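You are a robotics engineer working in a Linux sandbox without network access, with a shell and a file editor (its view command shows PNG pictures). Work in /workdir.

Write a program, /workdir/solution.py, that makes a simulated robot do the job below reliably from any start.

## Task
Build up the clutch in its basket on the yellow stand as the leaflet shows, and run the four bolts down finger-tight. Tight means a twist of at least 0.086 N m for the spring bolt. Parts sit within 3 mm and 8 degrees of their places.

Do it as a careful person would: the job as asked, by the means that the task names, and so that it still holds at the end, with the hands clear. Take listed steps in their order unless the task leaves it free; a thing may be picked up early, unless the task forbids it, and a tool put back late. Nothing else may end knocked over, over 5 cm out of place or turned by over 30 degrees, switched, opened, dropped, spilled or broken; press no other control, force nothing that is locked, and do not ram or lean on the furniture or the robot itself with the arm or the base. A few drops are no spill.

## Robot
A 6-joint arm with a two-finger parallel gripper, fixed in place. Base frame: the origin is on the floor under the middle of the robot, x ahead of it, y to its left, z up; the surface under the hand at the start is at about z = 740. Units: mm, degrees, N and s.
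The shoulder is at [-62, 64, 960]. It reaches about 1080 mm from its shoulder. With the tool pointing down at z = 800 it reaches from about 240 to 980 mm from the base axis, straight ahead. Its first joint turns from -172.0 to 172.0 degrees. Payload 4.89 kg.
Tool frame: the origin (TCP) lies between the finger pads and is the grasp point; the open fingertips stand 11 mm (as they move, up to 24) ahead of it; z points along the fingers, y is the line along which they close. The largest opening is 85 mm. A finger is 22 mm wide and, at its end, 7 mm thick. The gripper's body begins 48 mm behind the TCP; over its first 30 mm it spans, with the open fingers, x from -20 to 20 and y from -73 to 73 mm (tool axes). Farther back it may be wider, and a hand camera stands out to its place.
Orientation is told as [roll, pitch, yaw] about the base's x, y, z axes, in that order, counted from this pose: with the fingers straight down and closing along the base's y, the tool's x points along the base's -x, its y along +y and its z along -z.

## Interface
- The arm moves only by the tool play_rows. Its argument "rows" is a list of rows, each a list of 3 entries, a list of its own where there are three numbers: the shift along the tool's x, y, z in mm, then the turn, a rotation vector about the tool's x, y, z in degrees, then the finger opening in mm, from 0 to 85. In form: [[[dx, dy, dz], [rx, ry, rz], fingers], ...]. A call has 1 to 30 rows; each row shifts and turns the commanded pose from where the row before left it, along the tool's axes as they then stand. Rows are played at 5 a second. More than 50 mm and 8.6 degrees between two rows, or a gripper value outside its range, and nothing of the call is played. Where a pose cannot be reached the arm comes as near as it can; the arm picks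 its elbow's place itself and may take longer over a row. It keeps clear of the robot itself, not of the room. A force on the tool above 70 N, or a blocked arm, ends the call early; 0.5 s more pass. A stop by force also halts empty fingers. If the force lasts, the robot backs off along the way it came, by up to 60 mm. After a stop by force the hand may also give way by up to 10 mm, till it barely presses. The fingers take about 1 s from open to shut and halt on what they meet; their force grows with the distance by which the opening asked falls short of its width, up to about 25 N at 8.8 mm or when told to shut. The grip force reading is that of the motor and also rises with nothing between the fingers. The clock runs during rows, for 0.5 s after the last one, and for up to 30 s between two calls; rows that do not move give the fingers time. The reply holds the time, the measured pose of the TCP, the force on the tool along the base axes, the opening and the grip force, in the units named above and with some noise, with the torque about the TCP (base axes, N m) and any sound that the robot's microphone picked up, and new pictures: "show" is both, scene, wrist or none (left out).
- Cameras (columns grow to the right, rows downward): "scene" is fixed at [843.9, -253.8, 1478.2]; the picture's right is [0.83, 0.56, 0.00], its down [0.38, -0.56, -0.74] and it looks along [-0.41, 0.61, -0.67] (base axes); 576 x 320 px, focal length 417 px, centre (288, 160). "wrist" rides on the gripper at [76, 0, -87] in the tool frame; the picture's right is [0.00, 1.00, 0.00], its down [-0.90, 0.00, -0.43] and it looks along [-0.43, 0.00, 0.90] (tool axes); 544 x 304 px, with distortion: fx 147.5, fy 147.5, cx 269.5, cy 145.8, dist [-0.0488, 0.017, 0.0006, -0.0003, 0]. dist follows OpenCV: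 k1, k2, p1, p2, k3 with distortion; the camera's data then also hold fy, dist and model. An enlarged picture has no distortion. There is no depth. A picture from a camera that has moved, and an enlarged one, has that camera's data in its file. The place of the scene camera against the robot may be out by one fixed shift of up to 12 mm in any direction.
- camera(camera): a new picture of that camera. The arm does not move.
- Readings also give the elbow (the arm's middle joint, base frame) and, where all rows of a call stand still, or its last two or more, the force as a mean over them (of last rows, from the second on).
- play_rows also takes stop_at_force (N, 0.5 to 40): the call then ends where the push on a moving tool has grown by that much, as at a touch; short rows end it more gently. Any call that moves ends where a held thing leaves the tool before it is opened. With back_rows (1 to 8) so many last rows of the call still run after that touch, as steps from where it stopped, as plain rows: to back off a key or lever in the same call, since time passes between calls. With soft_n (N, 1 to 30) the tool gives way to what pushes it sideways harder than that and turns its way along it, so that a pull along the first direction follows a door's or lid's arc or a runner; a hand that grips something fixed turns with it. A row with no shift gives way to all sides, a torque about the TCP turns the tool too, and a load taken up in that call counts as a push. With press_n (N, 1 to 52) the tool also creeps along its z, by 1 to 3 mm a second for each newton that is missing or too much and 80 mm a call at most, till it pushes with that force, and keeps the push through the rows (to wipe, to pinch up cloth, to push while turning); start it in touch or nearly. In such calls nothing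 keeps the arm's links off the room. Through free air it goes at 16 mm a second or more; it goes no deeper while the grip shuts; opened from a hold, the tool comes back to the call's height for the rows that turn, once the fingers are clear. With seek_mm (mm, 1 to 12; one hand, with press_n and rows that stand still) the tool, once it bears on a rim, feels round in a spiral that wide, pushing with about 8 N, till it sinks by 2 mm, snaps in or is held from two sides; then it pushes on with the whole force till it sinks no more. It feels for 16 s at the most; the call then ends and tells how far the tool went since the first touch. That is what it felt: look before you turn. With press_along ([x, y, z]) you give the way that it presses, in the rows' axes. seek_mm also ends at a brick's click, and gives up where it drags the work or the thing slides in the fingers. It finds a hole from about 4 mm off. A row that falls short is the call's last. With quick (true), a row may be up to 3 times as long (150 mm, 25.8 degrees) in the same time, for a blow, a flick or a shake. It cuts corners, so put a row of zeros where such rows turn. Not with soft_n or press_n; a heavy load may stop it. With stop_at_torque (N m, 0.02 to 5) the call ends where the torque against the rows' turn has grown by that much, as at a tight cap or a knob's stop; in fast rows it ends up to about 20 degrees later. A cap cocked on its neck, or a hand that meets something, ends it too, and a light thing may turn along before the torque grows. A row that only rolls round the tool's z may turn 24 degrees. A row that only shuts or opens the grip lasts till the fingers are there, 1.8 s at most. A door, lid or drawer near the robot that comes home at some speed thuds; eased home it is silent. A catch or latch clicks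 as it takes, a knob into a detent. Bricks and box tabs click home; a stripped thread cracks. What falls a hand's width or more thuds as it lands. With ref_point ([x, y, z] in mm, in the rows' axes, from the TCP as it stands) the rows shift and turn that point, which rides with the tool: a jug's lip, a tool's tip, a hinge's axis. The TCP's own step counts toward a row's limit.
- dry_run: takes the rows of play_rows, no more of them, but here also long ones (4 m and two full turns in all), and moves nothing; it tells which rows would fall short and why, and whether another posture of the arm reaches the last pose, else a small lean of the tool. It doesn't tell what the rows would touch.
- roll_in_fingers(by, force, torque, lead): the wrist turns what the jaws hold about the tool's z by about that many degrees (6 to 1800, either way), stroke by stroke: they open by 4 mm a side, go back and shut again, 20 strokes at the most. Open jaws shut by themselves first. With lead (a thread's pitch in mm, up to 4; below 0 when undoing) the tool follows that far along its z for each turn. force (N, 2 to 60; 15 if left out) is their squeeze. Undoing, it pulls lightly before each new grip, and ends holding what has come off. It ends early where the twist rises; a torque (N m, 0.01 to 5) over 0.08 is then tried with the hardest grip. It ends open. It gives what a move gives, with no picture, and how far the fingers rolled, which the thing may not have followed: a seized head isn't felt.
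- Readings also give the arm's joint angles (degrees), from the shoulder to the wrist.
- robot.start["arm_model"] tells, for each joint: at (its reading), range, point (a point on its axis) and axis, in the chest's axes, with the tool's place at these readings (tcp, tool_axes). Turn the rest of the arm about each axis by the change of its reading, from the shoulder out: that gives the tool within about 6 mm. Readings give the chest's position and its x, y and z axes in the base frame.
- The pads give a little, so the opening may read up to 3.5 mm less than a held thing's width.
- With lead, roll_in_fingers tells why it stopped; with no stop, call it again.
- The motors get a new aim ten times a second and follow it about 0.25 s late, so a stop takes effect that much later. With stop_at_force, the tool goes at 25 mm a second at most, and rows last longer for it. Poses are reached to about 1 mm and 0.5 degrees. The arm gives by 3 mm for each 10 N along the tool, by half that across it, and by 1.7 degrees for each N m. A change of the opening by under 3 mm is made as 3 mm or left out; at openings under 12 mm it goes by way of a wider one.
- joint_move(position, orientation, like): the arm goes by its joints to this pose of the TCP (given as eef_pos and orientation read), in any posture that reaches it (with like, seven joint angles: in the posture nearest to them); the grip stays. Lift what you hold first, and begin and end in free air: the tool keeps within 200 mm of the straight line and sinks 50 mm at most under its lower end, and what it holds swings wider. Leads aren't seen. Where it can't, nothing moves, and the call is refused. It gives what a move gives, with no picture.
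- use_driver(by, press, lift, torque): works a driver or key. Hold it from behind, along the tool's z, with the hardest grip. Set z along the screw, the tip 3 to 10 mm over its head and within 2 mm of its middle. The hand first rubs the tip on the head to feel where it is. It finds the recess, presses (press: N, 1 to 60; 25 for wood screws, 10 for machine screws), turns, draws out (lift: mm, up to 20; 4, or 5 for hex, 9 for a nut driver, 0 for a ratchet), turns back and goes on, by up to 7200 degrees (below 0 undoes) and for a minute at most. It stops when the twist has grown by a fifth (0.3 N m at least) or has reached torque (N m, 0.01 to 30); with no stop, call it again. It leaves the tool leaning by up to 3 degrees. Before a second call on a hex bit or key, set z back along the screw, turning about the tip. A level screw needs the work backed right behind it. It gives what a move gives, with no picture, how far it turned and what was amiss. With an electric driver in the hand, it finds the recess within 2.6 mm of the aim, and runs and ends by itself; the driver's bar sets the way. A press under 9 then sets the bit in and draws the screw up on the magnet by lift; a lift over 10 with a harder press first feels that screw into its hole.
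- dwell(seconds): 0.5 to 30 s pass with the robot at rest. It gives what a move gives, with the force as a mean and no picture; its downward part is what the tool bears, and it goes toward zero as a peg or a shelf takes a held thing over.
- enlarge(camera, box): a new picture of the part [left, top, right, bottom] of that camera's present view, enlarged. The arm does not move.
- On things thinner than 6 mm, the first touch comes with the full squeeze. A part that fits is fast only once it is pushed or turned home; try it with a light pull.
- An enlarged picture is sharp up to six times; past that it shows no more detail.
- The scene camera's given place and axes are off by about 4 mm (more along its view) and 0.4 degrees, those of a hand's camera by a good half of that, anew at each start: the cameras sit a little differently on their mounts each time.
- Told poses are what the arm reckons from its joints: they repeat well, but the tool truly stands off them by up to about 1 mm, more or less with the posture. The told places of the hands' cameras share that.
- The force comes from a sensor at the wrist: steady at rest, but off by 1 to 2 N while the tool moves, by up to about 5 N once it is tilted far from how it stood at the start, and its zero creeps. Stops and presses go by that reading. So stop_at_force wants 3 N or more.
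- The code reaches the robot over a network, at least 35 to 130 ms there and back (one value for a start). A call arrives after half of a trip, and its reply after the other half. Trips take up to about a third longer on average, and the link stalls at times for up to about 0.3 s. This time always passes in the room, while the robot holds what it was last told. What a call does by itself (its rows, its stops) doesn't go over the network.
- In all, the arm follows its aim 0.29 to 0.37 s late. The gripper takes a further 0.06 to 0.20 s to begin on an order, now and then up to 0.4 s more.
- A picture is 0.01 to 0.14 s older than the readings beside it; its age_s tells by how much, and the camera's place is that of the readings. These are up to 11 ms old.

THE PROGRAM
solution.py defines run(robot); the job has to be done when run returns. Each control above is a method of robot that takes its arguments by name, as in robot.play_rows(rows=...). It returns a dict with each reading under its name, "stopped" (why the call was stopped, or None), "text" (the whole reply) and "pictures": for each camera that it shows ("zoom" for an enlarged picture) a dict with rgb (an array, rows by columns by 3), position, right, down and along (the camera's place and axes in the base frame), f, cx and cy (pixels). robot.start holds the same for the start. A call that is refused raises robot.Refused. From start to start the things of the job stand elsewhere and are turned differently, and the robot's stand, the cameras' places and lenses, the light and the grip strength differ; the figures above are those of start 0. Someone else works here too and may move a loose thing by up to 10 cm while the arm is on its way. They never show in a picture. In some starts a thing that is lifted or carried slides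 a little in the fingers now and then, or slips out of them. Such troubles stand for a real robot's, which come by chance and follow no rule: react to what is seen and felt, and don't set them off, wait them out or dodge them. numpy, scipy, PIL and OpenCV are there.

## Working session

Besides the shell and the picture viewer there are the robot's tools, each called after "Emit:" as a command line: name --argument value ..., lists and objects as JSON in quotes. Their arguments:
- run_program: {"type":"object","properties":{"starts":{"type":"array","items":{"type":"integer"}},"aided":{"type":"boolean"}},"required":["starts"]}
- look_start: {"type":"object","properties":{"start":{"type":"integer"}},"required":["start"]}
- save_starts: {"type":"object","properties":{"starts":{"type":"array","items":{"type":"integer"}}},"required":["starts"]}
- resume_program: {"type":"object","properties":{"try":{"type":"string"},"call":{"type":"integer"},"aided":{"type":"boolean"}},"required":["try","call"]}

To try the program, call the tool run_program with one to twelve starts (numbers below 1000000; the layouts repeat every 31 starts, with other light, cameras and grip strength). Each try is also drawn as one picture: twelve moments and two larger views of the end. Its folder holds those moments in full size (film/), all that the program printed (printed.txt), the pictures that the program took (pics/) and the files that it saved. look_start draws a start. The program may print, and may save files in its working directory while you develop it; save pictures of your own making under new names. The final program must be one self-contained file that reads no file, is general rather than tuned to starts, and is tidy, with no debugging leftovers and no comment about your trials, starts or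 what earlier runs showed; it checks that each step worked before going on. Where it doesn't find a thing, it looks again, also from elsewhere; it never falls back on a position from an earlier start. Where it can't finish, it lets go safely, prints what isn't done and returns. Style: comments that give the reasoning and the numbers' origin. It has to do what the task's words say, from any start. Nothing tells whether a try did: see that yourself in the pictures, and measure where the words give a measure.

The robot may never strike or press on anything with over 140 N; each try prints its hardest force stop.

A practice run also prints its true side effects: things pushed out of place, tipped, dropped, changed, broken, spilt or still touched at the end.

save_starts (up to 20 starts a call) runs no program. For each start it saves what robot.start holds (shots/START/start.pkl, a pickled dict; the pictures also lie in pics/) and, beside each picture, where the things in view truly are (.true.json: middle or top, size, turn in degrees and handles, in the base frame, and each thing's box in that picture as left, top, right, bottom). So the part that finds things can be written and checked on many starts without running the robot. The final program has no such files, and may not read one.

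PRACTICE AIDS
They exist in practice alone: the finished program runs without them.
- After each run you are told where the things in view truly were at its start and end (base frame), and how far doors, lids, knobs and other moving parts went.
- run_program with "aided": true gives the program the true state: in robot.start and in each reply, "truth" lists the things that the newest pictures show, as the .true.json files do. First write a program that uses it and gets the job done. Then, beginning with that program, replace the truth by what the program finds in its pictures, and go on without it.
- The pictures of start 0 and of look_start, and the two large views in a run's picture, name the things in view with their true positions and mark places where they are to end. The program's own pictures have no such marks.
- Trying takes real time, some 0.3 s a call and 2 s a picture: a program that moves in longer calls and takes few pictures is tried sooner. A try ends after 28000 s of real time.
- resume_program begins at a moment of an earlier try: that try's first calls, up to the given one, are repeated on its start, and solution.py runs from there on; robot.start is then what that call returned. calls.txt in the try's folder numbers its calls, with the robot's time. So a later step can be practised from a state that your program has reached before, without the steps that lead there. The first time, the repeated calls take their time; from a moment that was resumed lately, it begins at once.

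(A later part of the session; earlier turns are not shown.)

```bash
        arm, options = self.arm, []
        points = self.obstacles(point)
        for turn in (0, -45, 45, -90, 90, -135, 135):
            yaw = arm.azimuth(point) + turn
            eyes_at = [np.append(point[:2], EYE_LEVEL) + slant * (aside * heading(yaw + 90) - back * heading(yaw))
                       for aside, back in ((-85, 0), (0, 70), (85, 0))]
            poses = [self.camera_at(eye, yaw) for eye in eyes_at]
            short = max(apart(carry(T, CAMERA_AT), eye) for T, eye in zip(poses, eyes_at))
            room = min(self.clearance(T, [85.0], points) for T in poses)
            options.append((min(room, 6) - short / 20, poses))
            if options[-1][0] > 5.9:
                break
        merit, poses = max(options, key=lambda t: t[0])
        if merit < -8:
            raise Trouble("there is no room to look")
        views = []
        for T in poses[::1 if apart(poses[0][:3, 3], arm.p) < apart(poses[-1][:3, 3], arm.p) else -1]:
            arm.opening = 85.0
            self.travel(T)
            views.append(self.eyes.look(point, window))
        return views

    def neighbours(self, kind, T, views):
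        """Points that all views show in a small part's colour, other than those of the part at T."""
        middle = carry(T, kind.height / 2 * Z)
        plan = Plan(middle, kind.window, 1.5)
        points = np.vstack([plan.points(z).reshape(-1, 3) for z in np.arange(3, 38, 2.0) + self.stand[2, 3]])
        points = points[points[:, 2] > self.ground(points)]
        found = []
        for other in (SPRING, BOLT, PIN):
            keep = points
            if other is not SPRING:      # shadows and the washer share the others' colours
                spots = [s.spot for s in self.loose if s.kind is other] + [np.zeros(3)]
                keep = keep[cKDTree(np.array(spots)[:, :2]).query(keep[:, :2])[0] < 22]
            votes = np.zeros(len(keep))
            for view in views:
                pixels = np.clip(view.project(keep).round().astype(int), 0, np.array(view.rgb.shape[1::-1]) - 1)
                shown = other.mask(view, middle)[pixels[:, 1], pixels[:, 0]] > 0.5
                seen = view.sees(keep)
                votes += np.where(seen, np.where(shown, 1, -9), 0)
            found.append(keep[votes >= 2])
        found = np.vstack(found)
        # The views leave a peak over the part itself; it lies within the part's outline from above.
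        own = cKDTree(carry(T, kind.body)[:, :2]).query(found[:, :2])[0] < 2.5
        if isinstance(kind, Turned):
            hull = cv2.convexHull(np.float32(carry(T, kind.body)[:, :2]))
            own |= np.array([cv2.pointPolygonTest(hull, xy, True) > -1.5 for xy in found[:, :2].tolist()], bool)
        return found[~own]

    def free_spots(self, near):
        """Places on the boards with at least 35 mm of bare wood all round, the nearest good ones first."""
        points = np.vstack([self.fixed] + [s.envelope() for s in self.loose])
        spots = np.vstack([carry(board, sheet([-110, -110, BOARD_TOP], 220 * X, 220 * Y, 12)) for board in self.boards])
        room = cKDTree(points[:, :2]).query(spots[:, :2])[0]
        merit, chosen = np.minimum(room, 60) - 0.03 * np.linalg.norm(spots - near, axis=1), []
        for i in np.argsort(-merit):
            if room[i] > 35 and len(chosen) < 3 and all(apart(spots[i], other) > 60 for other in chosen):
                chosen.append(spots[i])
        return chosen
E
cat > dev/t_spot.py <<'E'
exec(open('/workdir/dev/ld.py').read())
import time,types
C=pickle.load(open('/workdir/dev/cal.pkl','rb')); ims=[]
for s in range(20):
    st=pickle.load(open('/workdir/shots/%d/start.pkl'%s,'rb')); import json
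    b=[t for t in json.load(open('/workdir/shots/%d/pics/000_scene.true.json'%s))['things'] if t['name']=='clutch basket'][0]
    arm=Arm(types.SimpleNamespace(start=st)); g=Bench(arm,None).spot_stand(View(st['pictures']['scene'])); print(s,None if g is None else round(apart(g,b['centre'])),end='; ')
print()
NM={'thrust washer':WASHER,'clutch hub':HUB,'friction plate':FRICTION,'steel plate':STEEL,'pressure plate':PLATE,'clutch spring':SPRING,'spring bolt':BOLT,'lifter pin':PIN}
for s in SETS:
    d=data(s); m,B,w=C[s]; V=[view_of(e,m,w) for e in d['log'] if e['name'][:3]=='sur']
    arm=Arm(types.SimpleNamespace(start=d['start'])); b=Bench(arm,None); b.stand=b.frame=B; t0=time.time()
    b.find_furniture(V); t1=time.time()
    for x in sorted((x for v in V for x in b.sightings(v)),key=lambda x:-x.score):
        if not b.explained(x): b.loose.append(x)
    print(s,'%.1f %.1f'%(t1-t0,time.time()-t1),[show(T) for T in b.boards],len(b.leaflet))
    for k in KINDS:
        print('   ',k.name,[(round(x.score,2),round(min([apart(x.spot,t['centre']) for t in d['known'] if NM.get(t['name']) is k]+[999]))) for x in b.loose if x.kind is k])
    F=b.frame; gx,gy=np.meshgrid(np.arange(-480,500,1.5),np.arange(330,-300,-1.5)); P=carry(F,np.dstack([gx,gy,gx*0+17]))
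    o=np.zeros(P.shape,np.float32); best=np.full(gx.shape,1e9)
    for v in V:
        dist=np.linalg.norm(P-v.eye,axis=2); ok=v.sees(P,0)&(dist<best); o[ok]=v.sample(v.rgb,v.project(P))[ok]; best[ok]=dist[ok]
    im=o[:,:,::-1].astype(np.uint8).copy(); px=lambda p:(int((carry(inverse(F),p)[0]+480)/1.5),int((330-carry(inverse(F),p)[1])/1.5))
    for p in b.leaflet[:57]: cv2.circle(im,px(p),1,(0,0,255),-1)
    for x in b.loose: cv2.circle(im,px(x.spot),int(x.kind.radius/1.5+3),(0,255,0),1); cv2.putText(im,x.kind.name[:2]+'%d'%(x.score*100),px(x.spot),0,.4,(255,0,255),1)
    ims.append(im)
grid(ims,3)
E
python3 dev/t_spot.py
```

```text
0 6; 1 14; 2 20; 3 25; 4 20; 5 35; 6 6; 7 6; 8 10; 9 14; 10 20; 11 6; 12 18; 13 3; 14 6; 15 14; 16 10; 17 22; 18 12; 19 8; 
008_start3 3.0 5.4 ['[-129.43  422.5   740.65] yaw 45.06 tilt 0.00', '[240.82 793.09 740.65] yaw 45.06 tilt 0.00'] 2280
    thrust washer [(np.float64(0.99), 1), (np.float64(0.6), 160), (np.float64(0.57), 459), (np.float64(0.48), 346), (np.float64(0.43), 316), (np.float64(0.42), 188), (np.float64(0.42), 336), (np.float64(0.39), 220), (np.float64(0.39), 347), (np.float64(0.38), 226), (np.float64(0.38), 269), (np.float64(0.36), 246), (np.float64(0.35), 190), (np.float64(0.34), 249), (np.float64(0.34), 172), (np.float64(0.32), 417), (np.float64(0.31), 357), (np.float64(0.31), 168), (np.float64(0.3), 492), (np.float64(0.29), 464), (np.float64(0.29), 285), (np.float64(0.29), 163), (np.float64(0.29), 451), (np.float64(0.29), 687), (np.float64(0.28), 574), (np.float64(0.28), 451), (np.float64(0.27), 244), (np.float64(0.27), 198), (np.float64(0.27), 194), (np.float64(0.27), 193), (np.float64(0.27), 473), (np.float64(0.27), 199), (np.float64(0.27), 185), (np.float64(0.27), 183), (np.float64(0.26), 211), (np.float64(0.26), 585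), (np.float64(0.25), 596), (np.float64(0.25), 476), (np.float64(0.25), 136), (np.float64(0.25), 672), (np.float64(0.25), 430), (np.float64(0.25), 406), (np.float64(0.25), 152), (np.float64(0.25), 163), (np.float64(0.25), 257), (np.float64(0.25), 488), (np.float64(0.24), 628), (np.float64(0.24), 437), (np.float64(0.24), 234), (np.float64(0.24), 172), (np.float64(0.23), 212), (np.float64(0.23), 691), (np.float64(0.23), 156), (np.float64(0.23), 638), (np.float64(0.23), 512), (np.float64(0.22), 183), (np.float64(0.22), 436), (np.float64(0.22), 196), (np.float64(0.21), 695), (np.float64(0.21), 405), (np.float64(0.21), 192), (np.float64(0.21), 208), (np.float64(0.2), 664), (np.float64(0.2), 689), (np.float64(0.2), 663), (np.float64(0.2), 389), (np.float64(0.2), 287), (np.float64(0.19), 171), (np.float64(0.19), 191), (np.float64(0.19), 672), (np.float64(0.19), 695), (np.float64(0.19), 673), (np.float64(0.19), 605), (np.float64(0.19), 672), (np.float64(0.19), 255), (np.float64(0.19), 288), (np.float64(0.18), 607), (np.float64(0.18), 284), (np.float64(0.17), 226), (np.float64(0.17), 697), (np.float64(0.17), 262), (np.float64(0.17), 700), (np.float64(0.17), 485)]
    hub [(np.float64(0.95), 3), (np.float64(0.25), 211), (np.float64(0.19), 505), (np.float64(0.18), 128), (np.float64(0.17), 348)]
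    friction plate []
    steel plate [(np.float64(0.95), 1), (np.float64(0.93), 1)]
    pressure plate [(np.float64(0.94), 3)]
    spring [(np.float64(0.92), 2), (np.float64(0.92), 2), (np.float64(0.9), 3), (np.float64(0.83), 4)]
    bolt [(np.float64(0.82), 3), (np.float64(0.72), 102), (np.float64(0.58), 3), (np.float64(0.55), 744), (np.float64(0.54), 724), (np.float64(0.46), 195), (np.float64(0.42), 526), (np.float64(0.4), 785), (np.float64(0.38), 779), (np.float64(0.3), 758)]
    lifter pin [(np.float64(0.8), 7), (np.float64(0.64), 120), (np.float64(0.63), 113), (np.float64(0.61), 232), (np.float64(0.61), 445), (np.float64(0.61), 126), (np.float64(0.6), 668), (np.float64(0.54), 154), (np.float64(0.42), 301), (np.float64(0.41), 198), (np.float64(0.41), 293), (np.float64(0.41), 493), (np.float64(0.4), 328), (np.float64(0.39), 114), (np.float64(0.38), 268), (np.float64(0.38), 461), (np.float64(0.38), 312), (np.float64(0.35), 382), (np.float64(0.33), 368), (np.float64(0.31), 586), (np.float64(0.31), 166), (np.float64(0.31), 389), (np.float64(0.31), 148), (np.float64(0.3), 323), (np.float64(0.3), 541), (np.float64(0.3), 210), (np.float64(0.3), 706), (np.float64(0.3), 516), (np.float64(0.3), 285), (np.float64(0.3), 118), (np.float64(0.29), 149), (np.float64(0.27), 51)]
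008_start4 3.0 5.5 ['[315.5 420.3 740.4] yaw -42.58 tilt 0.00', '[721.63  42.48 740.4 ] yaw -45.07 tilt 0.00'] 2280
    thrust washer [(np.float64(1.01), 1), (np.float64(0.49), 492), (np.float64(0.43), 338), (np.float64(0.43), 155), (np.float64(0.41), 212), (np.float64(0.4), 394), (np.float64(0.4), 486), (np.float64(0.39), 382), (np.float64(0.38), 724), (np.float64(0.38), 279), (np.float64(0.36), 239), (np.float64(0.34), 403), (np.float64(0.33), 423), (np.float64(0.33), 259), (np.float64(0.32), 516), (np.float64(0.31), 261), (np.float64(0.31), 513), (np.float64(0.31), 241), (np.float64(0.3), 235), (np.float64(0.3), 496), (np.float64(0.3), 628), (np.float64(0.3), 271), (np.float64(0.3), 458), (np.float64(0.3), 325), (np.float64(0.29), 369), (np.float64(0.29), 514), (np.float64(0.29), 105), (np.float64(0.28), 452), (np.float64(0.28), 197), (np.float64(0.28), 573), (np.float64(0.27), 385), (np.float64(0.27), 234), (np.float64(0.27), 209), (np.float64(0.27), 426), (np.float64(0.27), 443), (np.float64(0.27), 223), (np.float64(0.26), 194), (np.float64(0.26), 171), (np.float64(0.26), 728), (np.float64(0.25), 734), (np.float64(0.25), 86), (np.float64(0.25), 172), (np.float64(0.25), 301), (np.float64(0.25), 691), (np.float64(0.25), 497), (np.float64(0.24), 277), (np.float64(0.24), 178), (np.float64(0.24), 183), (np.float64(0.24), 194), (np.float64(0.24), 183), (np.float64(0.23), 640), (np.float64(0.23), 691), (np.float64(0.23), 419), (np.float64(0.23), 208), (np.float64(0.23), 120), (np.float64(0.23), 200), (np.float64(0.23), 209), (np.float64(0.22), 472), (np.float64(0.22), 304), (np.float64(0.22), 487), (np.float64(0.22), 281), (np.float64(0.22), 654), (np.float64(0.22), 184), (np.float64(0.21), 392), (np.float64(0.21), 192), (np.float64(0.21), 478), (np.float64(0.21), 169), (np.float64(0.21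), 267), (np.float64(0.21), 244), (np.float64(0.21), 177), (np.float64(0.21), 619), (np.float64(0.21), 569), (np.float64(0.21), 169), (np.float64(0.21), 63), (np.float64(0.2), 456), (np.float64(0.2), 181), (np.float64(0.2), 698), (np.float64(0.2), 492), (np.float64(0.2), 485), (np.float64(0.2), 697), (np.float64(0.2), 513), (np.float64(0.2), 341), (np.float64(0.2), 666), (np.float64(0.2), 371), (np.float64(0.2), 188), (np.float64(0.2), 137), (np.float64(0.19), 125), (np.float64(0.19), 717), (np.float64(0.19), 388), (np.float64(0.19), 718), (np.float64(0.19), 565), (np.float64(0.19), 254), (np.float64(0.19), 371), (np.float64(0.19), 661), (np.float64(0.19), 337), (np.float64(0.19), 248), (np.float64(0.19), 237), (np.float64(0.18), 518), (np.float64(0.18), 311), (np.float64(0.18), 695), (np.float64(0.18), 323), (np.float64(0.18), 726), (np.float64(0.17), 719), (np.float64(0.17), 434), (np.float64(0.16), 725), (np.float64(0.16), 462), (np.float64(0.16), 209), (np.float64(0.15), 132), (np.float64(0.15), 569)]
    hub [(np.float64(0.76), 6)]
    friction plate [(np.float64(0.31), 2), (np.float64(0.25), 1), (np.float64(0.21), 2)]
    steel plate [(np.float64(0.95), 2), (np.float64(0.83), 3), (np.float64(0.16), 562)]
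    pressure plate [(np.float64(0.87), 3)]
    spring [(np.float64(0.87), 3), (np.float64(0.86), 1), (np.float64(0.83), 1), (np.float64(0.7), 10)]
    bolt [(np.float64(0.84), 3), (np.float64(0.77), 6), (np.float64(0.62), 747), (np.float64(0.58), 710), (np.float64(0.58), 686), (np.float64(0.57), 771), (np.float64(0.57), 59), (np.float64(0.47), 185), (np.float64(0.36), 535), (np.float64(0.31), 723), (np.float64(0.25), 514), (np.float64(0.25), 534)]
    lifter pin [(np.float64(0.7), 774), (np.float64(0.66), 553), (np.float64(0.66), 687), (np.float64(0.66), 784), (np.float64(0.59), 620), (np.float64(0.57), 86), (np.float64(0.54), 612), (np.float64(0.54), 331), (np.float64(0.53), 162), (np.float64(0.52), 238), (np.float64(0.51), 659), (np.float64(0.5), 86), (np.float64(0.5), 382), (np.float64(0.49), 145), (np.float64(0.47), 57), (np.float64(0.46), 644), (np.float64(0.44), 638), (np.float64(0.44), 598), (np.float64(0.44), 245), (np.float64(0.44), 794), (np.float64(0.44), 201), (np.float64(0.44), 222), (np.float64(0.43), 212), (np.float64(0.42), 442), (np.float64(0.42), 460), (np.float64(0.42), 476), (np.float64(0.42), 2), (np.float64(0.42), 513), (np.float64(0.42), 202), (np.float64(0.42), 285), (np.float64(0.42), 489), (np.float64(0.41), 204), (np.float64(0.41), 99), (np.float64(0.41), 111), (np.float64(0.4), 405), (np.float64(0.39), 137), (np.float64(0.39), 581), (np.float64(0.39), 185), (np.float64(0.38), 155), (np.float64(0.38), 488), (np.float64(0.38), 175), (np.float64(0.37), 614), (np.float64(0.37), 62), (np.float64(0.37), 274), (np.float64(0.37), 193), (np.float64(0.36), 274), (np.float64(0.36), 167), (np.float64(0.32), 592), (np.float64(0.32), 570), (np.float64(0.32), 199), (np.float64(0.31), 140), (np.float64(0.3), 338), (np.float64(0.3), 545), (np.float64(0.29), 503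), (np.float64(0.28), 254), (np.float64(0.28), 626), (np.float64(0.28), 315), (np.float64(0.28), 154), (np.float64(0.27), 414), (np.float64(0.27), 46), (np.float64(0.27), 623), (np.float64(0.26), 669), (np.float64(0.25), 458), (np.float64(0.24), 502), (np.float64(0.24), 527), (np.float64(0.23), 184), (np.float64(0.22), 121), (np.float64(0.21), 85)]
008_start8 3.0 5.4 ['[-123.68  415.25  739.57] yaw 36.91 tilt 0.00', '[249.76 805.42 739.57] yaw 35.48 tilt 0.00'] 2280
    thrust washer [(np.float64(1.06), 2), (np.float64(0.55), 505), (np.float64(0.53), 144), (np.float64(0.42), 207), (np.float64(0.4), 252), (np.float64(0.4), 223), (np.float64(0.4), 693), (np.float64(0.39), 334), (np.float64(0.38), 346), (np.float64(0.37), 695), (np.float64(0.34), 365), (np.float64(0.33), 165), (np.float64(0.32), 499), (np.float64(0.32), 250), (np.float64(0.32), 182), (np.float64(0.3), 497), (np.float64(0.3), 172), (np.float64(0.3), 598), (np.float64(0.29), 131), (np.float64(0.29), 464), (np.float64(0.29), 480), (np.float64(0.29), 544), (np.float64(0.29), 213), (np.float64(0.28), 464), (np.float64(0.28), 499), (np.float64(0.28), 469), (np.float64(0.27), 552), (np.float64(0.27), 220), (np.float64(0.27), 175), (np.float64(0.27), 246), (np.float64(0.25), 695), (np.float64(0.25), 160), (np.float64(0.25), 286), (np.float64(0.25), 530), (np.float64(0.24), 371), (np.float64(0.24), 211), (np.float64(0.24), 277), (np.float64(0.24), 699), (np.float64(0.23), 169), (np.float64(0.23), 134), (np.float64(0.23), 190), (np.float64(0.23), 536), (np.float64(0.23), 519), (np.float64(0.23), 207), (np.float64(0.23), 193), (np.float64(0.22), 727), (np.float64(0.21), 449), (np.float64(0.21), 170), (np.float64(0.21), 333), (np.float64(0.21), 601), (np.float64(0.21), 381), (np.float64(0.21), 664), (np.float64(0.21),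 217), (np.float64(0.2), 262), (np.float64(0.2), 475), (np.float64(0.2), 234), (np.float64(0.2), 312), (np.float64(0.2), 712), (np.float64(0.2), 500), (np.float64(0.2), 614), (np.float64(0.2), 542), (np.float64(0.2), 162), (np.float64(0.2), 662), (np.float64(0.2), 690), (np.float64(0.2), 287), (np.float64(0.2), 702), (np.float64(0.19), 707), (np.float64(0.19), 389), (np.float64(0.19), 175), (np.float64(0.19), 454), (np.float64(0.19), 703), (np.float64(0.19), 454), (np.float64(0.19), 234), (np.float64(0.19), 609), (np.float64(0.19), 218), (np.float64(0.18), 325), (np.float64(0.18), 164), (np.float64(0.18), 591), (np.float64(0.18), 193), (np.float64(0.18), 482), (np.float64(0.18), 327), (np.float64(0.18), 564), (np.float64(0.17), 276), (np.float64(0.17), 274), (np.float64(0.17), 620), (np.float64(0.17), 270), (np.float64(0.16), 191)]
    hub [(np.float64(0.89), 2), (np.float64(0.27), 556), (np.float64(0.2), 128), (np.float64(0.2), 421), (np.float64(0.17), 324)]
    friction plate []
    steel plate [(np.float64(0.98), 2), (np.float64(0.9), 1)]
    pressure plate [(np.float64(1.04), 1)]
    spring [(np.float64(0.89), 10), (np.float64(0.84), 5), (np.float64(0.76), 1), (np.float64(0.74), 3)]
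    bolt [(np.float64(0.83), 5), (np.float64(0.58), 711), (np.float64(0.58), 194), (np.float64(0.58), 8), (np.float64(0.57), 730), (np.float64(0.57), 84), (np.float64(0.54), 751), (np.float64(0.37), 508), (np.float64(0.28), 487)]
    lifter pin [(np.float64(0.88), 4), (np.float64(0.7), 129), (np.float64(0.7), 179), (np.float64(0.68), 158), (np.float64(0.59), 286), (np.float64(0.59), 443), (np.float64(0.56), 599), (np.float64(0.46), 327), (np.float64(0.44), 114), (np.float64(0.42), 130), (np.float64(0.42), 241), (np.float64(0.42), 333), (np.float64(0.42), 248), (np.float64(0.42), 523), (np.float64(0.41), 340), (np.float64(0.4), 497), (np.float64(0.4), 394), (np.float64(0.39), 361), (np.float64(0.38), 333), (np.float64(0.37), 235), (np.float64(0.37), 155), (np.float64(0.36), 161), (np.float64(0.36), 200), (np.float64(0.36), 354), (np.float64(0.34), 118), (np.float64(0.34), 198), (np.float64(0.33), 399), (np.float64(0.32), 158), (np.float64(0.32), 391), (np.float64(0.32), 130), (np.float64(0.27), 163), (np.float64(0.27), 178), (np.float64(0.25), 140), (np.float64(0.25), 231), (np.float64(0.24), 183), (np.float64(0.23), 160)]
008_start9 3.0 5.5 ['[163.46 319.67 738.76] yaw 1.78 tilt 0.00', '[690.48 314.61 738.76] yaw 0.92 tilt 0.00'] 2280
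    thrust washer [(np.float64(1.04), 0), (np.float64(0.6), 655), (np.float64(0.56), 154), (np.float64(0.53), 459), (np.float64(0.45), 194), (np.float64(0.44), 325), (np.float64(0.42), 236), (np.float64(0.41), 232), (np.float64(0.41), 356), (np.float64(0.39), 348), (np.float64(0.39), 260), (np.float64(0.37), 700), (np.float64(0.35), 165), (np.float64(0.35), 364), (np.float64(0.34), 495), (np.float64(0.34), 180), (np.float64(0.33), 167), (np.float64(0.33), 419), (np.float64(0.32), 191), (np.float64(0.31), 478), (np.float64(0.31), 259), (np.float64(0.31), 701), (np.float64(0.31), 371), (np.float64(0.3), 223), (np.float64(0.3), 182), (np.float64(0.28), 465), (np.float64(0.28), 406), (np.float64(0.28), 207), (np.float64(0.27), 694), (np.float64(0.27), 432), (np.float64(0.27), 491), (np.float64(0.26), 192), (np.float64(0.26), 455), (np.float64(0.26), 483), (np.float64(0.25), 484), (np.float64(0.25), 670), (np.float64(0.25), 193), (np.float64(0.25), 146), (np.float64(0.24), 76), (np.float64(0.24), 244), (np.float64(0.24), 120), (np.float64(0.24), 161), (np.float64(0.24), 469), (np.float64(0.24), 609), (np.float64(0.23), 480), (np.float64(0.23), 438), (np.float64(0.23), 303), (np.float64(0.23), 500), (np.float64(0.22), 190), (np.float64(0.22), 391), (np.float64(0.22), 460), (np.float64(0.22), 412), (np.float64(0.22), 666), (np.float64(0.22), 692), (np.float64(0.22), 193), (np.float64(0.21), 211), (np.float64(0.21), 486), (np.float64(0.21), 388), (np.float64(0.21), 181), (np.float64(0.21), 189), (np.float64(0.21), 330), (np.float64(0.2), 710), (np.float64(0.2), 618), (np.float64(0.2), 707), (np.float64(0.2), 152), (np.float64(0.2), 170), (np.float64(0.2), 677), (np.float64(0.2), 302), (np.float64(0.19), 192), (np.float64(0.19), 480), (np.float64(0.19), 175), (np.float64(0.19), 548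), (np.float64(0.19), 239), (np.float64(0.19), 269), (np.float64(0.19), 277), (np.float64(0.18), 537), (np.float64(0.18), 497), (np.float64(0.18), 219), (np.float64(0.18), 310), (np.float64(0.18), 202), (np.float64(0.18), 426), (np.float64(0.17), 384), (np.float64(0.17), 248), (np.float64(0.17), 177), (np.float64(0.17), 216), (np.float64(0.16), 303), (np.float64(0.16), 186), (np.float64(0.15), 655), (np.float64(0.14), 246)]
    hub [(np.float64(0.87), 5), (np.float64(0.4), 179), (np.float64(0.24), 105), (np.float64(0.2), 323), (np.float64(0.19), 558), (np.float64(0.16), 136)]
    friction plate []
    steel plate [(np.float64(1.03), 1), (np.float64(0.83), 1), (np.float64(0.2), 365)]
    pressure plate [(np.float64(0.98), 4)]
    spring [(np.float64(0.87), 4), (np.float64(0.87), 10), (np.float64(0.86), 10), (np.float64(0.8), 1)]
    bolt [(np.float64(0.87), 41), (np.float64(0.81), 7), (np.float64(0.74), 6), (np.float64(0.6), 246), (np.float64(0.54), 738), (np.float64(0.53), 685), (np.float64(0.51), 707), (np.float64(0.31), 494), (np.float64(0.29), 466), (np.float64(0.26), 477)]
    lifter pin [(np.float64(0.74), 3), (np.float64(0.67), 104), (np.float64(0.64), 100), (np.float64(0.61), 197), (np.float64(0.6), 155), (np.float64(0.58), 112), (np.float64(0.58), 432), (np.float64(0.57), 392), (np.float64(0.57), 84), (np.float64(0.54), 659), (np.float64(0.46), 397), (np.float64(0.43), 402), (np.float64(0.42), 259), (np.float64(0.41), 269), (np.float64(0.41), 132), (np.float64(0.4), 345), (np.float64(0.39), 419), (np.float64(0.39), 319), (np.float64(0.39), 220), (np.float64(0.37), 320), (np.float64(0.37), 229), (np.float64(0.36), 245), (np.float64(0.36), 63), (np.float64(0.35), 393), (np.float64(0.33), 178), (np.float64(0.3), 122), (np.float64(0.3), 174), (np.float64(0.29), 311),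 (np.float64(0.29), 99), (np.float64(0.29), 292), (np.float64(0.29), 179), (np.float64(0.28), 511), (np.float64(0.28), 544), (np.float64(0.28), 471), (np.float64(0.27), 152), (np.float64(0.26), 535), (np.float64(0.25), 169), (np.float64(0.24), 26), (np.float64(0.24), 97), (np.float64(0.23), 63)]
008_start10 3.1 5.7 ['[ 78.65 480.11 739.64] yaw 0.26 tilt 0.00', '[632.18 490.13 739.64] yaw 0.09 tilt 0.00'] 2280
    thrust washer [(np.float64(1.04), 2), (np.float64(0.63), 484), (np.float64(0.56), 210), (np.float64(0.45), 247), (np.float64(0.44), 337), (np.float64(0.43), 207), (np.float64(0.42), 363), (np.float64(0.38), 247), (np.float64(0.37), 333), (np.float64(0.35), 235), (np.float64(0.34), 228), (np.float64(0.34), 243), (np.float64(0.32), 448), (np.float64(0.32), 376), (np.float64(0.32), 496), (np.float64(0.32), 547), (np.float64(0.31), 524), (np.float64(0.31), 171), (np.float64(0.3), 179), (np.float64(0.29), 388), (np.float64(0.29), 491), (np.float64(0.28), 193), (np.float64(0.28), 481), (np.float64(0.27), 222), (np.float64(0.27), 506), (np.float64(0.27), 514), (np.float64(0.26), 235), (np.float64(0.26), 717), (np.float64(0.26), 261), (np.float64(0.26), 160), (np.float64(0.26), 437), (np.float64(0.26), 493), (np.float64(0.26), 273), (np.float64(0.25), 186), (np.float64(0.25), 231), (np.float64(0.25), 460), (np.float64(0.25), 455), (np.float64(0.25), 193), (np.float64(0.25), 397), (np.float64(0.25), 205), (np.float64(0.24), 209), (np.float64(0.24), 487), (np.float64(0.24), 223), (np.float64(0.23), 469), (np.float64(0.23), 163), (np.float64(0.23), 188), (np.float64(0.23), 627), (np.float64(0.22), 384), (np.float64(0.22), 602), (np.float64(0.22), 212), (np.float64(0.22), 380), (np.float64(0.22), 704), (np.float64(0.22), 82), (np.float64(0.21), 721), (np.float64(0.21), 230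), (np.float64(0.21), 623), (np.float64(0.21), 191), (np.float64(0.21), 500), (np.float64(0.21), 421), (np.float64(0.21), 191), (np.float64(0.21), 644), (np.float64(0.21), 201), (np.float64(0.21), 694), (np.float64(0.2), 725), (np.float64(0.2), 658), (np.float64(0.2), 206), (np.float64(0.2), 344), (np.float64(0.2), 277), (np.float64(0.2), 318), (np.float64(0.2), 157), (np.float64(0.2), 700), (np.float64(0.2), 272), (np.float64(0.2), 695), (np.float64(0.19), 256), (np.float64(0.19), 194), (np.float64(0.19), 722), (np.float64(0.19), 255), (np.float64(0.19), 353), (np.float64(0.19), 284), (np.float64(0.19), 724), (np.float64(0.19), 696), (np.float64(0.19), 290), (np.float64(0.19), 722), (np.float64(0.19), 400), (np.float64(0.19), 163), (np.float64(0.19), 169), (np.float64(0.18), 572), (np.float64(0.18), 302), (np.float64(0.18), 271), (np.float64(0.18), 188), (np.float64(0.18), 104), (np.float64(0.17), 504), (np.float64(0.17), 191), (np.float64(0.17), 268), (np.float64(0.16), 730), (np.float64(0.16), 306), (np.float64(0.16), 692)]
    hub [(np.float64(0.81), 9), (np.float64(0.31), 188), (np.float64(0.21), 239), (np.float64(0.2), 522), (np.float64(0.19), 102), (np.float64(0.18), 227), (np.float64(0.15), 292)]
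    friction plate []
    steel plate [(np.float64(1.01), 2), (np.float64(0.91), 2)]
    pressure plate [(np.float64(0.89), 4)]
    spring [(np.float64(0.84), 4), (np.float64(0.83), 13), (np.float64(0.81), 0), (np.float64(0.72), 13), (np.float64(0.39), 11)]
    bolt [(np.float64(0.94), 2), (np.float64(0.82), 5), (np.float64(0.75), 45), (np.float64(0.56), 718), (np.float64(0.55), 761), (np.float64(0.54), 695), (np.float64(0.52), 519), (np.float64(0.48), 215), (np.float64(0.37), 776), (np.float64(0.34), 757), (np.float64(0.31), 544), (np.float64(0.31), 729)]
    lifter pin [(np.float64(0.83), 6), (np.float64(0.67), 143), (np.float64(0.63), 146), (np.float64(0.6), 463), (np.float64(0.6), 906), (np.float64(0.6), 680), (np.float64(0.58), 268), (np.float64(0.53), 135), (np.float64(0.42), 728), (np.float64(0.42), 346), (np.float64(0.41), 272), (np.float64(0.41), 525), (np.float64(0.39), 566), (np.float64(0.39), 920), (np.float64(0.38), 701), (np.float64(0.38), 486), (np.float64(0.38), 191), (np.float64(0.36), 289), (np.float64(0.35), 586), (np.float64(0.33), 519), (np.float64(0.32), 525), (np.float64(0.32), 235), (np.float64(0.3), 833), (np.float64(0.3), 208), (np.float64(0.3), 779), (np.float64(0.3), 385), (np.float64(0.3), 372), (np.float64(0.29), 195), (np.float64(0.29), 333), (np.float64(0.29), 900), (np.float64(0.29), 751), (np.float64(0.29), 191), (np.float64(0.29), 733), (np.float64(0.24), 235), (np.float64(0.23), 264), (np.float64(0.22), 249)]
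008_start13 3.2 5.5 ['[-128.31  424.18  740.01] yaw 45.06 tilt 0.00', '[248.32 799.4  740.01] yaw 40.65 tilt 0.00'] 2280
    thrust washer [(np.float64(1.09), 1), (np.float64(0.7), 469), (np.float64(0.52), 147), (np.float64(0.44), 573), (np.float64(0.43), 341), (np.float64(0.43), 247), (np.float64(0.43), 324), (np.float64(0.42), 366), (np.float64(0.41), 199), (np.float64(0.39), 260), (np.float64(0.35), 238), (np.float64(0.34), 199), (np.float64(0.33), 434), (np.float64(0.31), 180), (np.float64(0.3), 482), (np.float64(0.3), 169), (np.float64(0.29), 270), (np.float64(0.29), 243), (np.float64(0.29), 464), (np.float64(0.29), 194), (np.float64(0.29), 507), (np.float64(0.29), 218), (np.float64(0.28), 245), (np.float64(0.28), 487), (np.float64(0.28), 498), (np.float64(0.28), 363), (np.float64(0.27), 463), (np.float64(0.26), 466), (np.float64(0.26), 74), (np.float64(0.25), 180), (np.float64(0.25), 158), (np.float64(0.25), 214), (np.float64(0.25), 444), (np.float64(0.25), 386), (np.float64(0.24), 173), (np.float64(0.24), 603), (np.float64(0.23), 194), (np.float64(0.23), 457), (np.float64(0.23), 430), (np.float64(0.23), 467), (np.float64(0.21), 699), (np.float64(0.21), 667), (np.float64(0.21), 624), (np.float64(0.21), 374), (np.float64(0.2), 598), (np.float64(0.2), 324), (np.float64(0.2), 407), (np.float64(0.2), 164), (np.float64(0.2), 127), (np.float64(0.2), 696), (np.float64(0.2), 361), (np.float64(0.2), 326), (np.float64(0.2), 694), (np.float64(0.2), 469), (np.float64(0.2), 287), (np.float64(0.2), 678), (np.float64(0.2), 286), (np.float64(0.2), 401), (np.float64(0.19), 600), (np.float64(0.19), 361), (np.float64(0.19), 696), (np.float64(0.19), 204), (np.float64(0.19), 618), (np.float64(0.19), 708), (np.float64(0.19), 688), (np.float64(0.19), 228), (np.float64(0.19), 165), (np.float64(0.18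), 304), (np.float64(0.18), 671), (np.float64(0.18), 702), (np.float64(0.18), 508), (np.float64(0.18), 186), (np.float64(0.18), 697), (np.float64(0.17), 664), (np.float64(0.17), 499), (np.float64(0.17), 633), (np.float64(0.16), 189), (np.float64(0.16), 169), (np.float64(0.15), 205), (np.float64(0.15), 183), (np.float64(0.15), 254)]
    hub [(np.float64(0.86), 5)]
    friction plate []
    steel plate [(np.float64(0.97), 3), (np.float64(0.87), 3)]
    pressure plate [(np.float64(0.96), 3)]
    spring [(np.float64(0.91), 2), (np.float64(0.9), 4), (np.float64(0.84), 5), (np.float64(0.71), 14)]
    bolt [(np.float64(0.94), 3), (np.float64(0.87), 7), (np.float64(0.66), 154), (np.float64(0.64), 738), (np.float64(0.62), 105), (np.float64(0.62), 671), (np.float64(0.58), 693), (np.float64(0.42), 724), (np.float64(0.38), 482), (np.float64(0.37), 458), (np.float64(0.36), 483)]
    lifter pin [(np.float64(0.86), 5), (np.float64(0.68), 100), (np.float64(0.61), 120), (np.float64(0.59), 115), (np.float64(0.58), 186), (np.float64(0.57), 321), (np.float64(0.55), 500), (np.float64(0.54), 689), (np.float64(0.51), 653), (np.float64(0.41), 447), (np.float64(0.41), 232), (np.float64(0.41), 280), (np.float64(0.39), 455), (np.float64(0.39), 482), (np.float64(0.38), 165), (np.float64(0.38), 197), (np.float64(0.37), 238), (np.float64(0.37), 533), (np.float64(0.37), 486), (np.float64(0.36), 426), (np.float64(0.34), 520), (np.float64(0.33), 517), (np.float64(0.29), 534), (np.float64(0.29), 162), (np.float64(0.28), 169), (np.float64(0.27), 690), (np.float64(0.25), 290), (np.float64(0.22), 164), (np.float64(0.2), 188)]
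```

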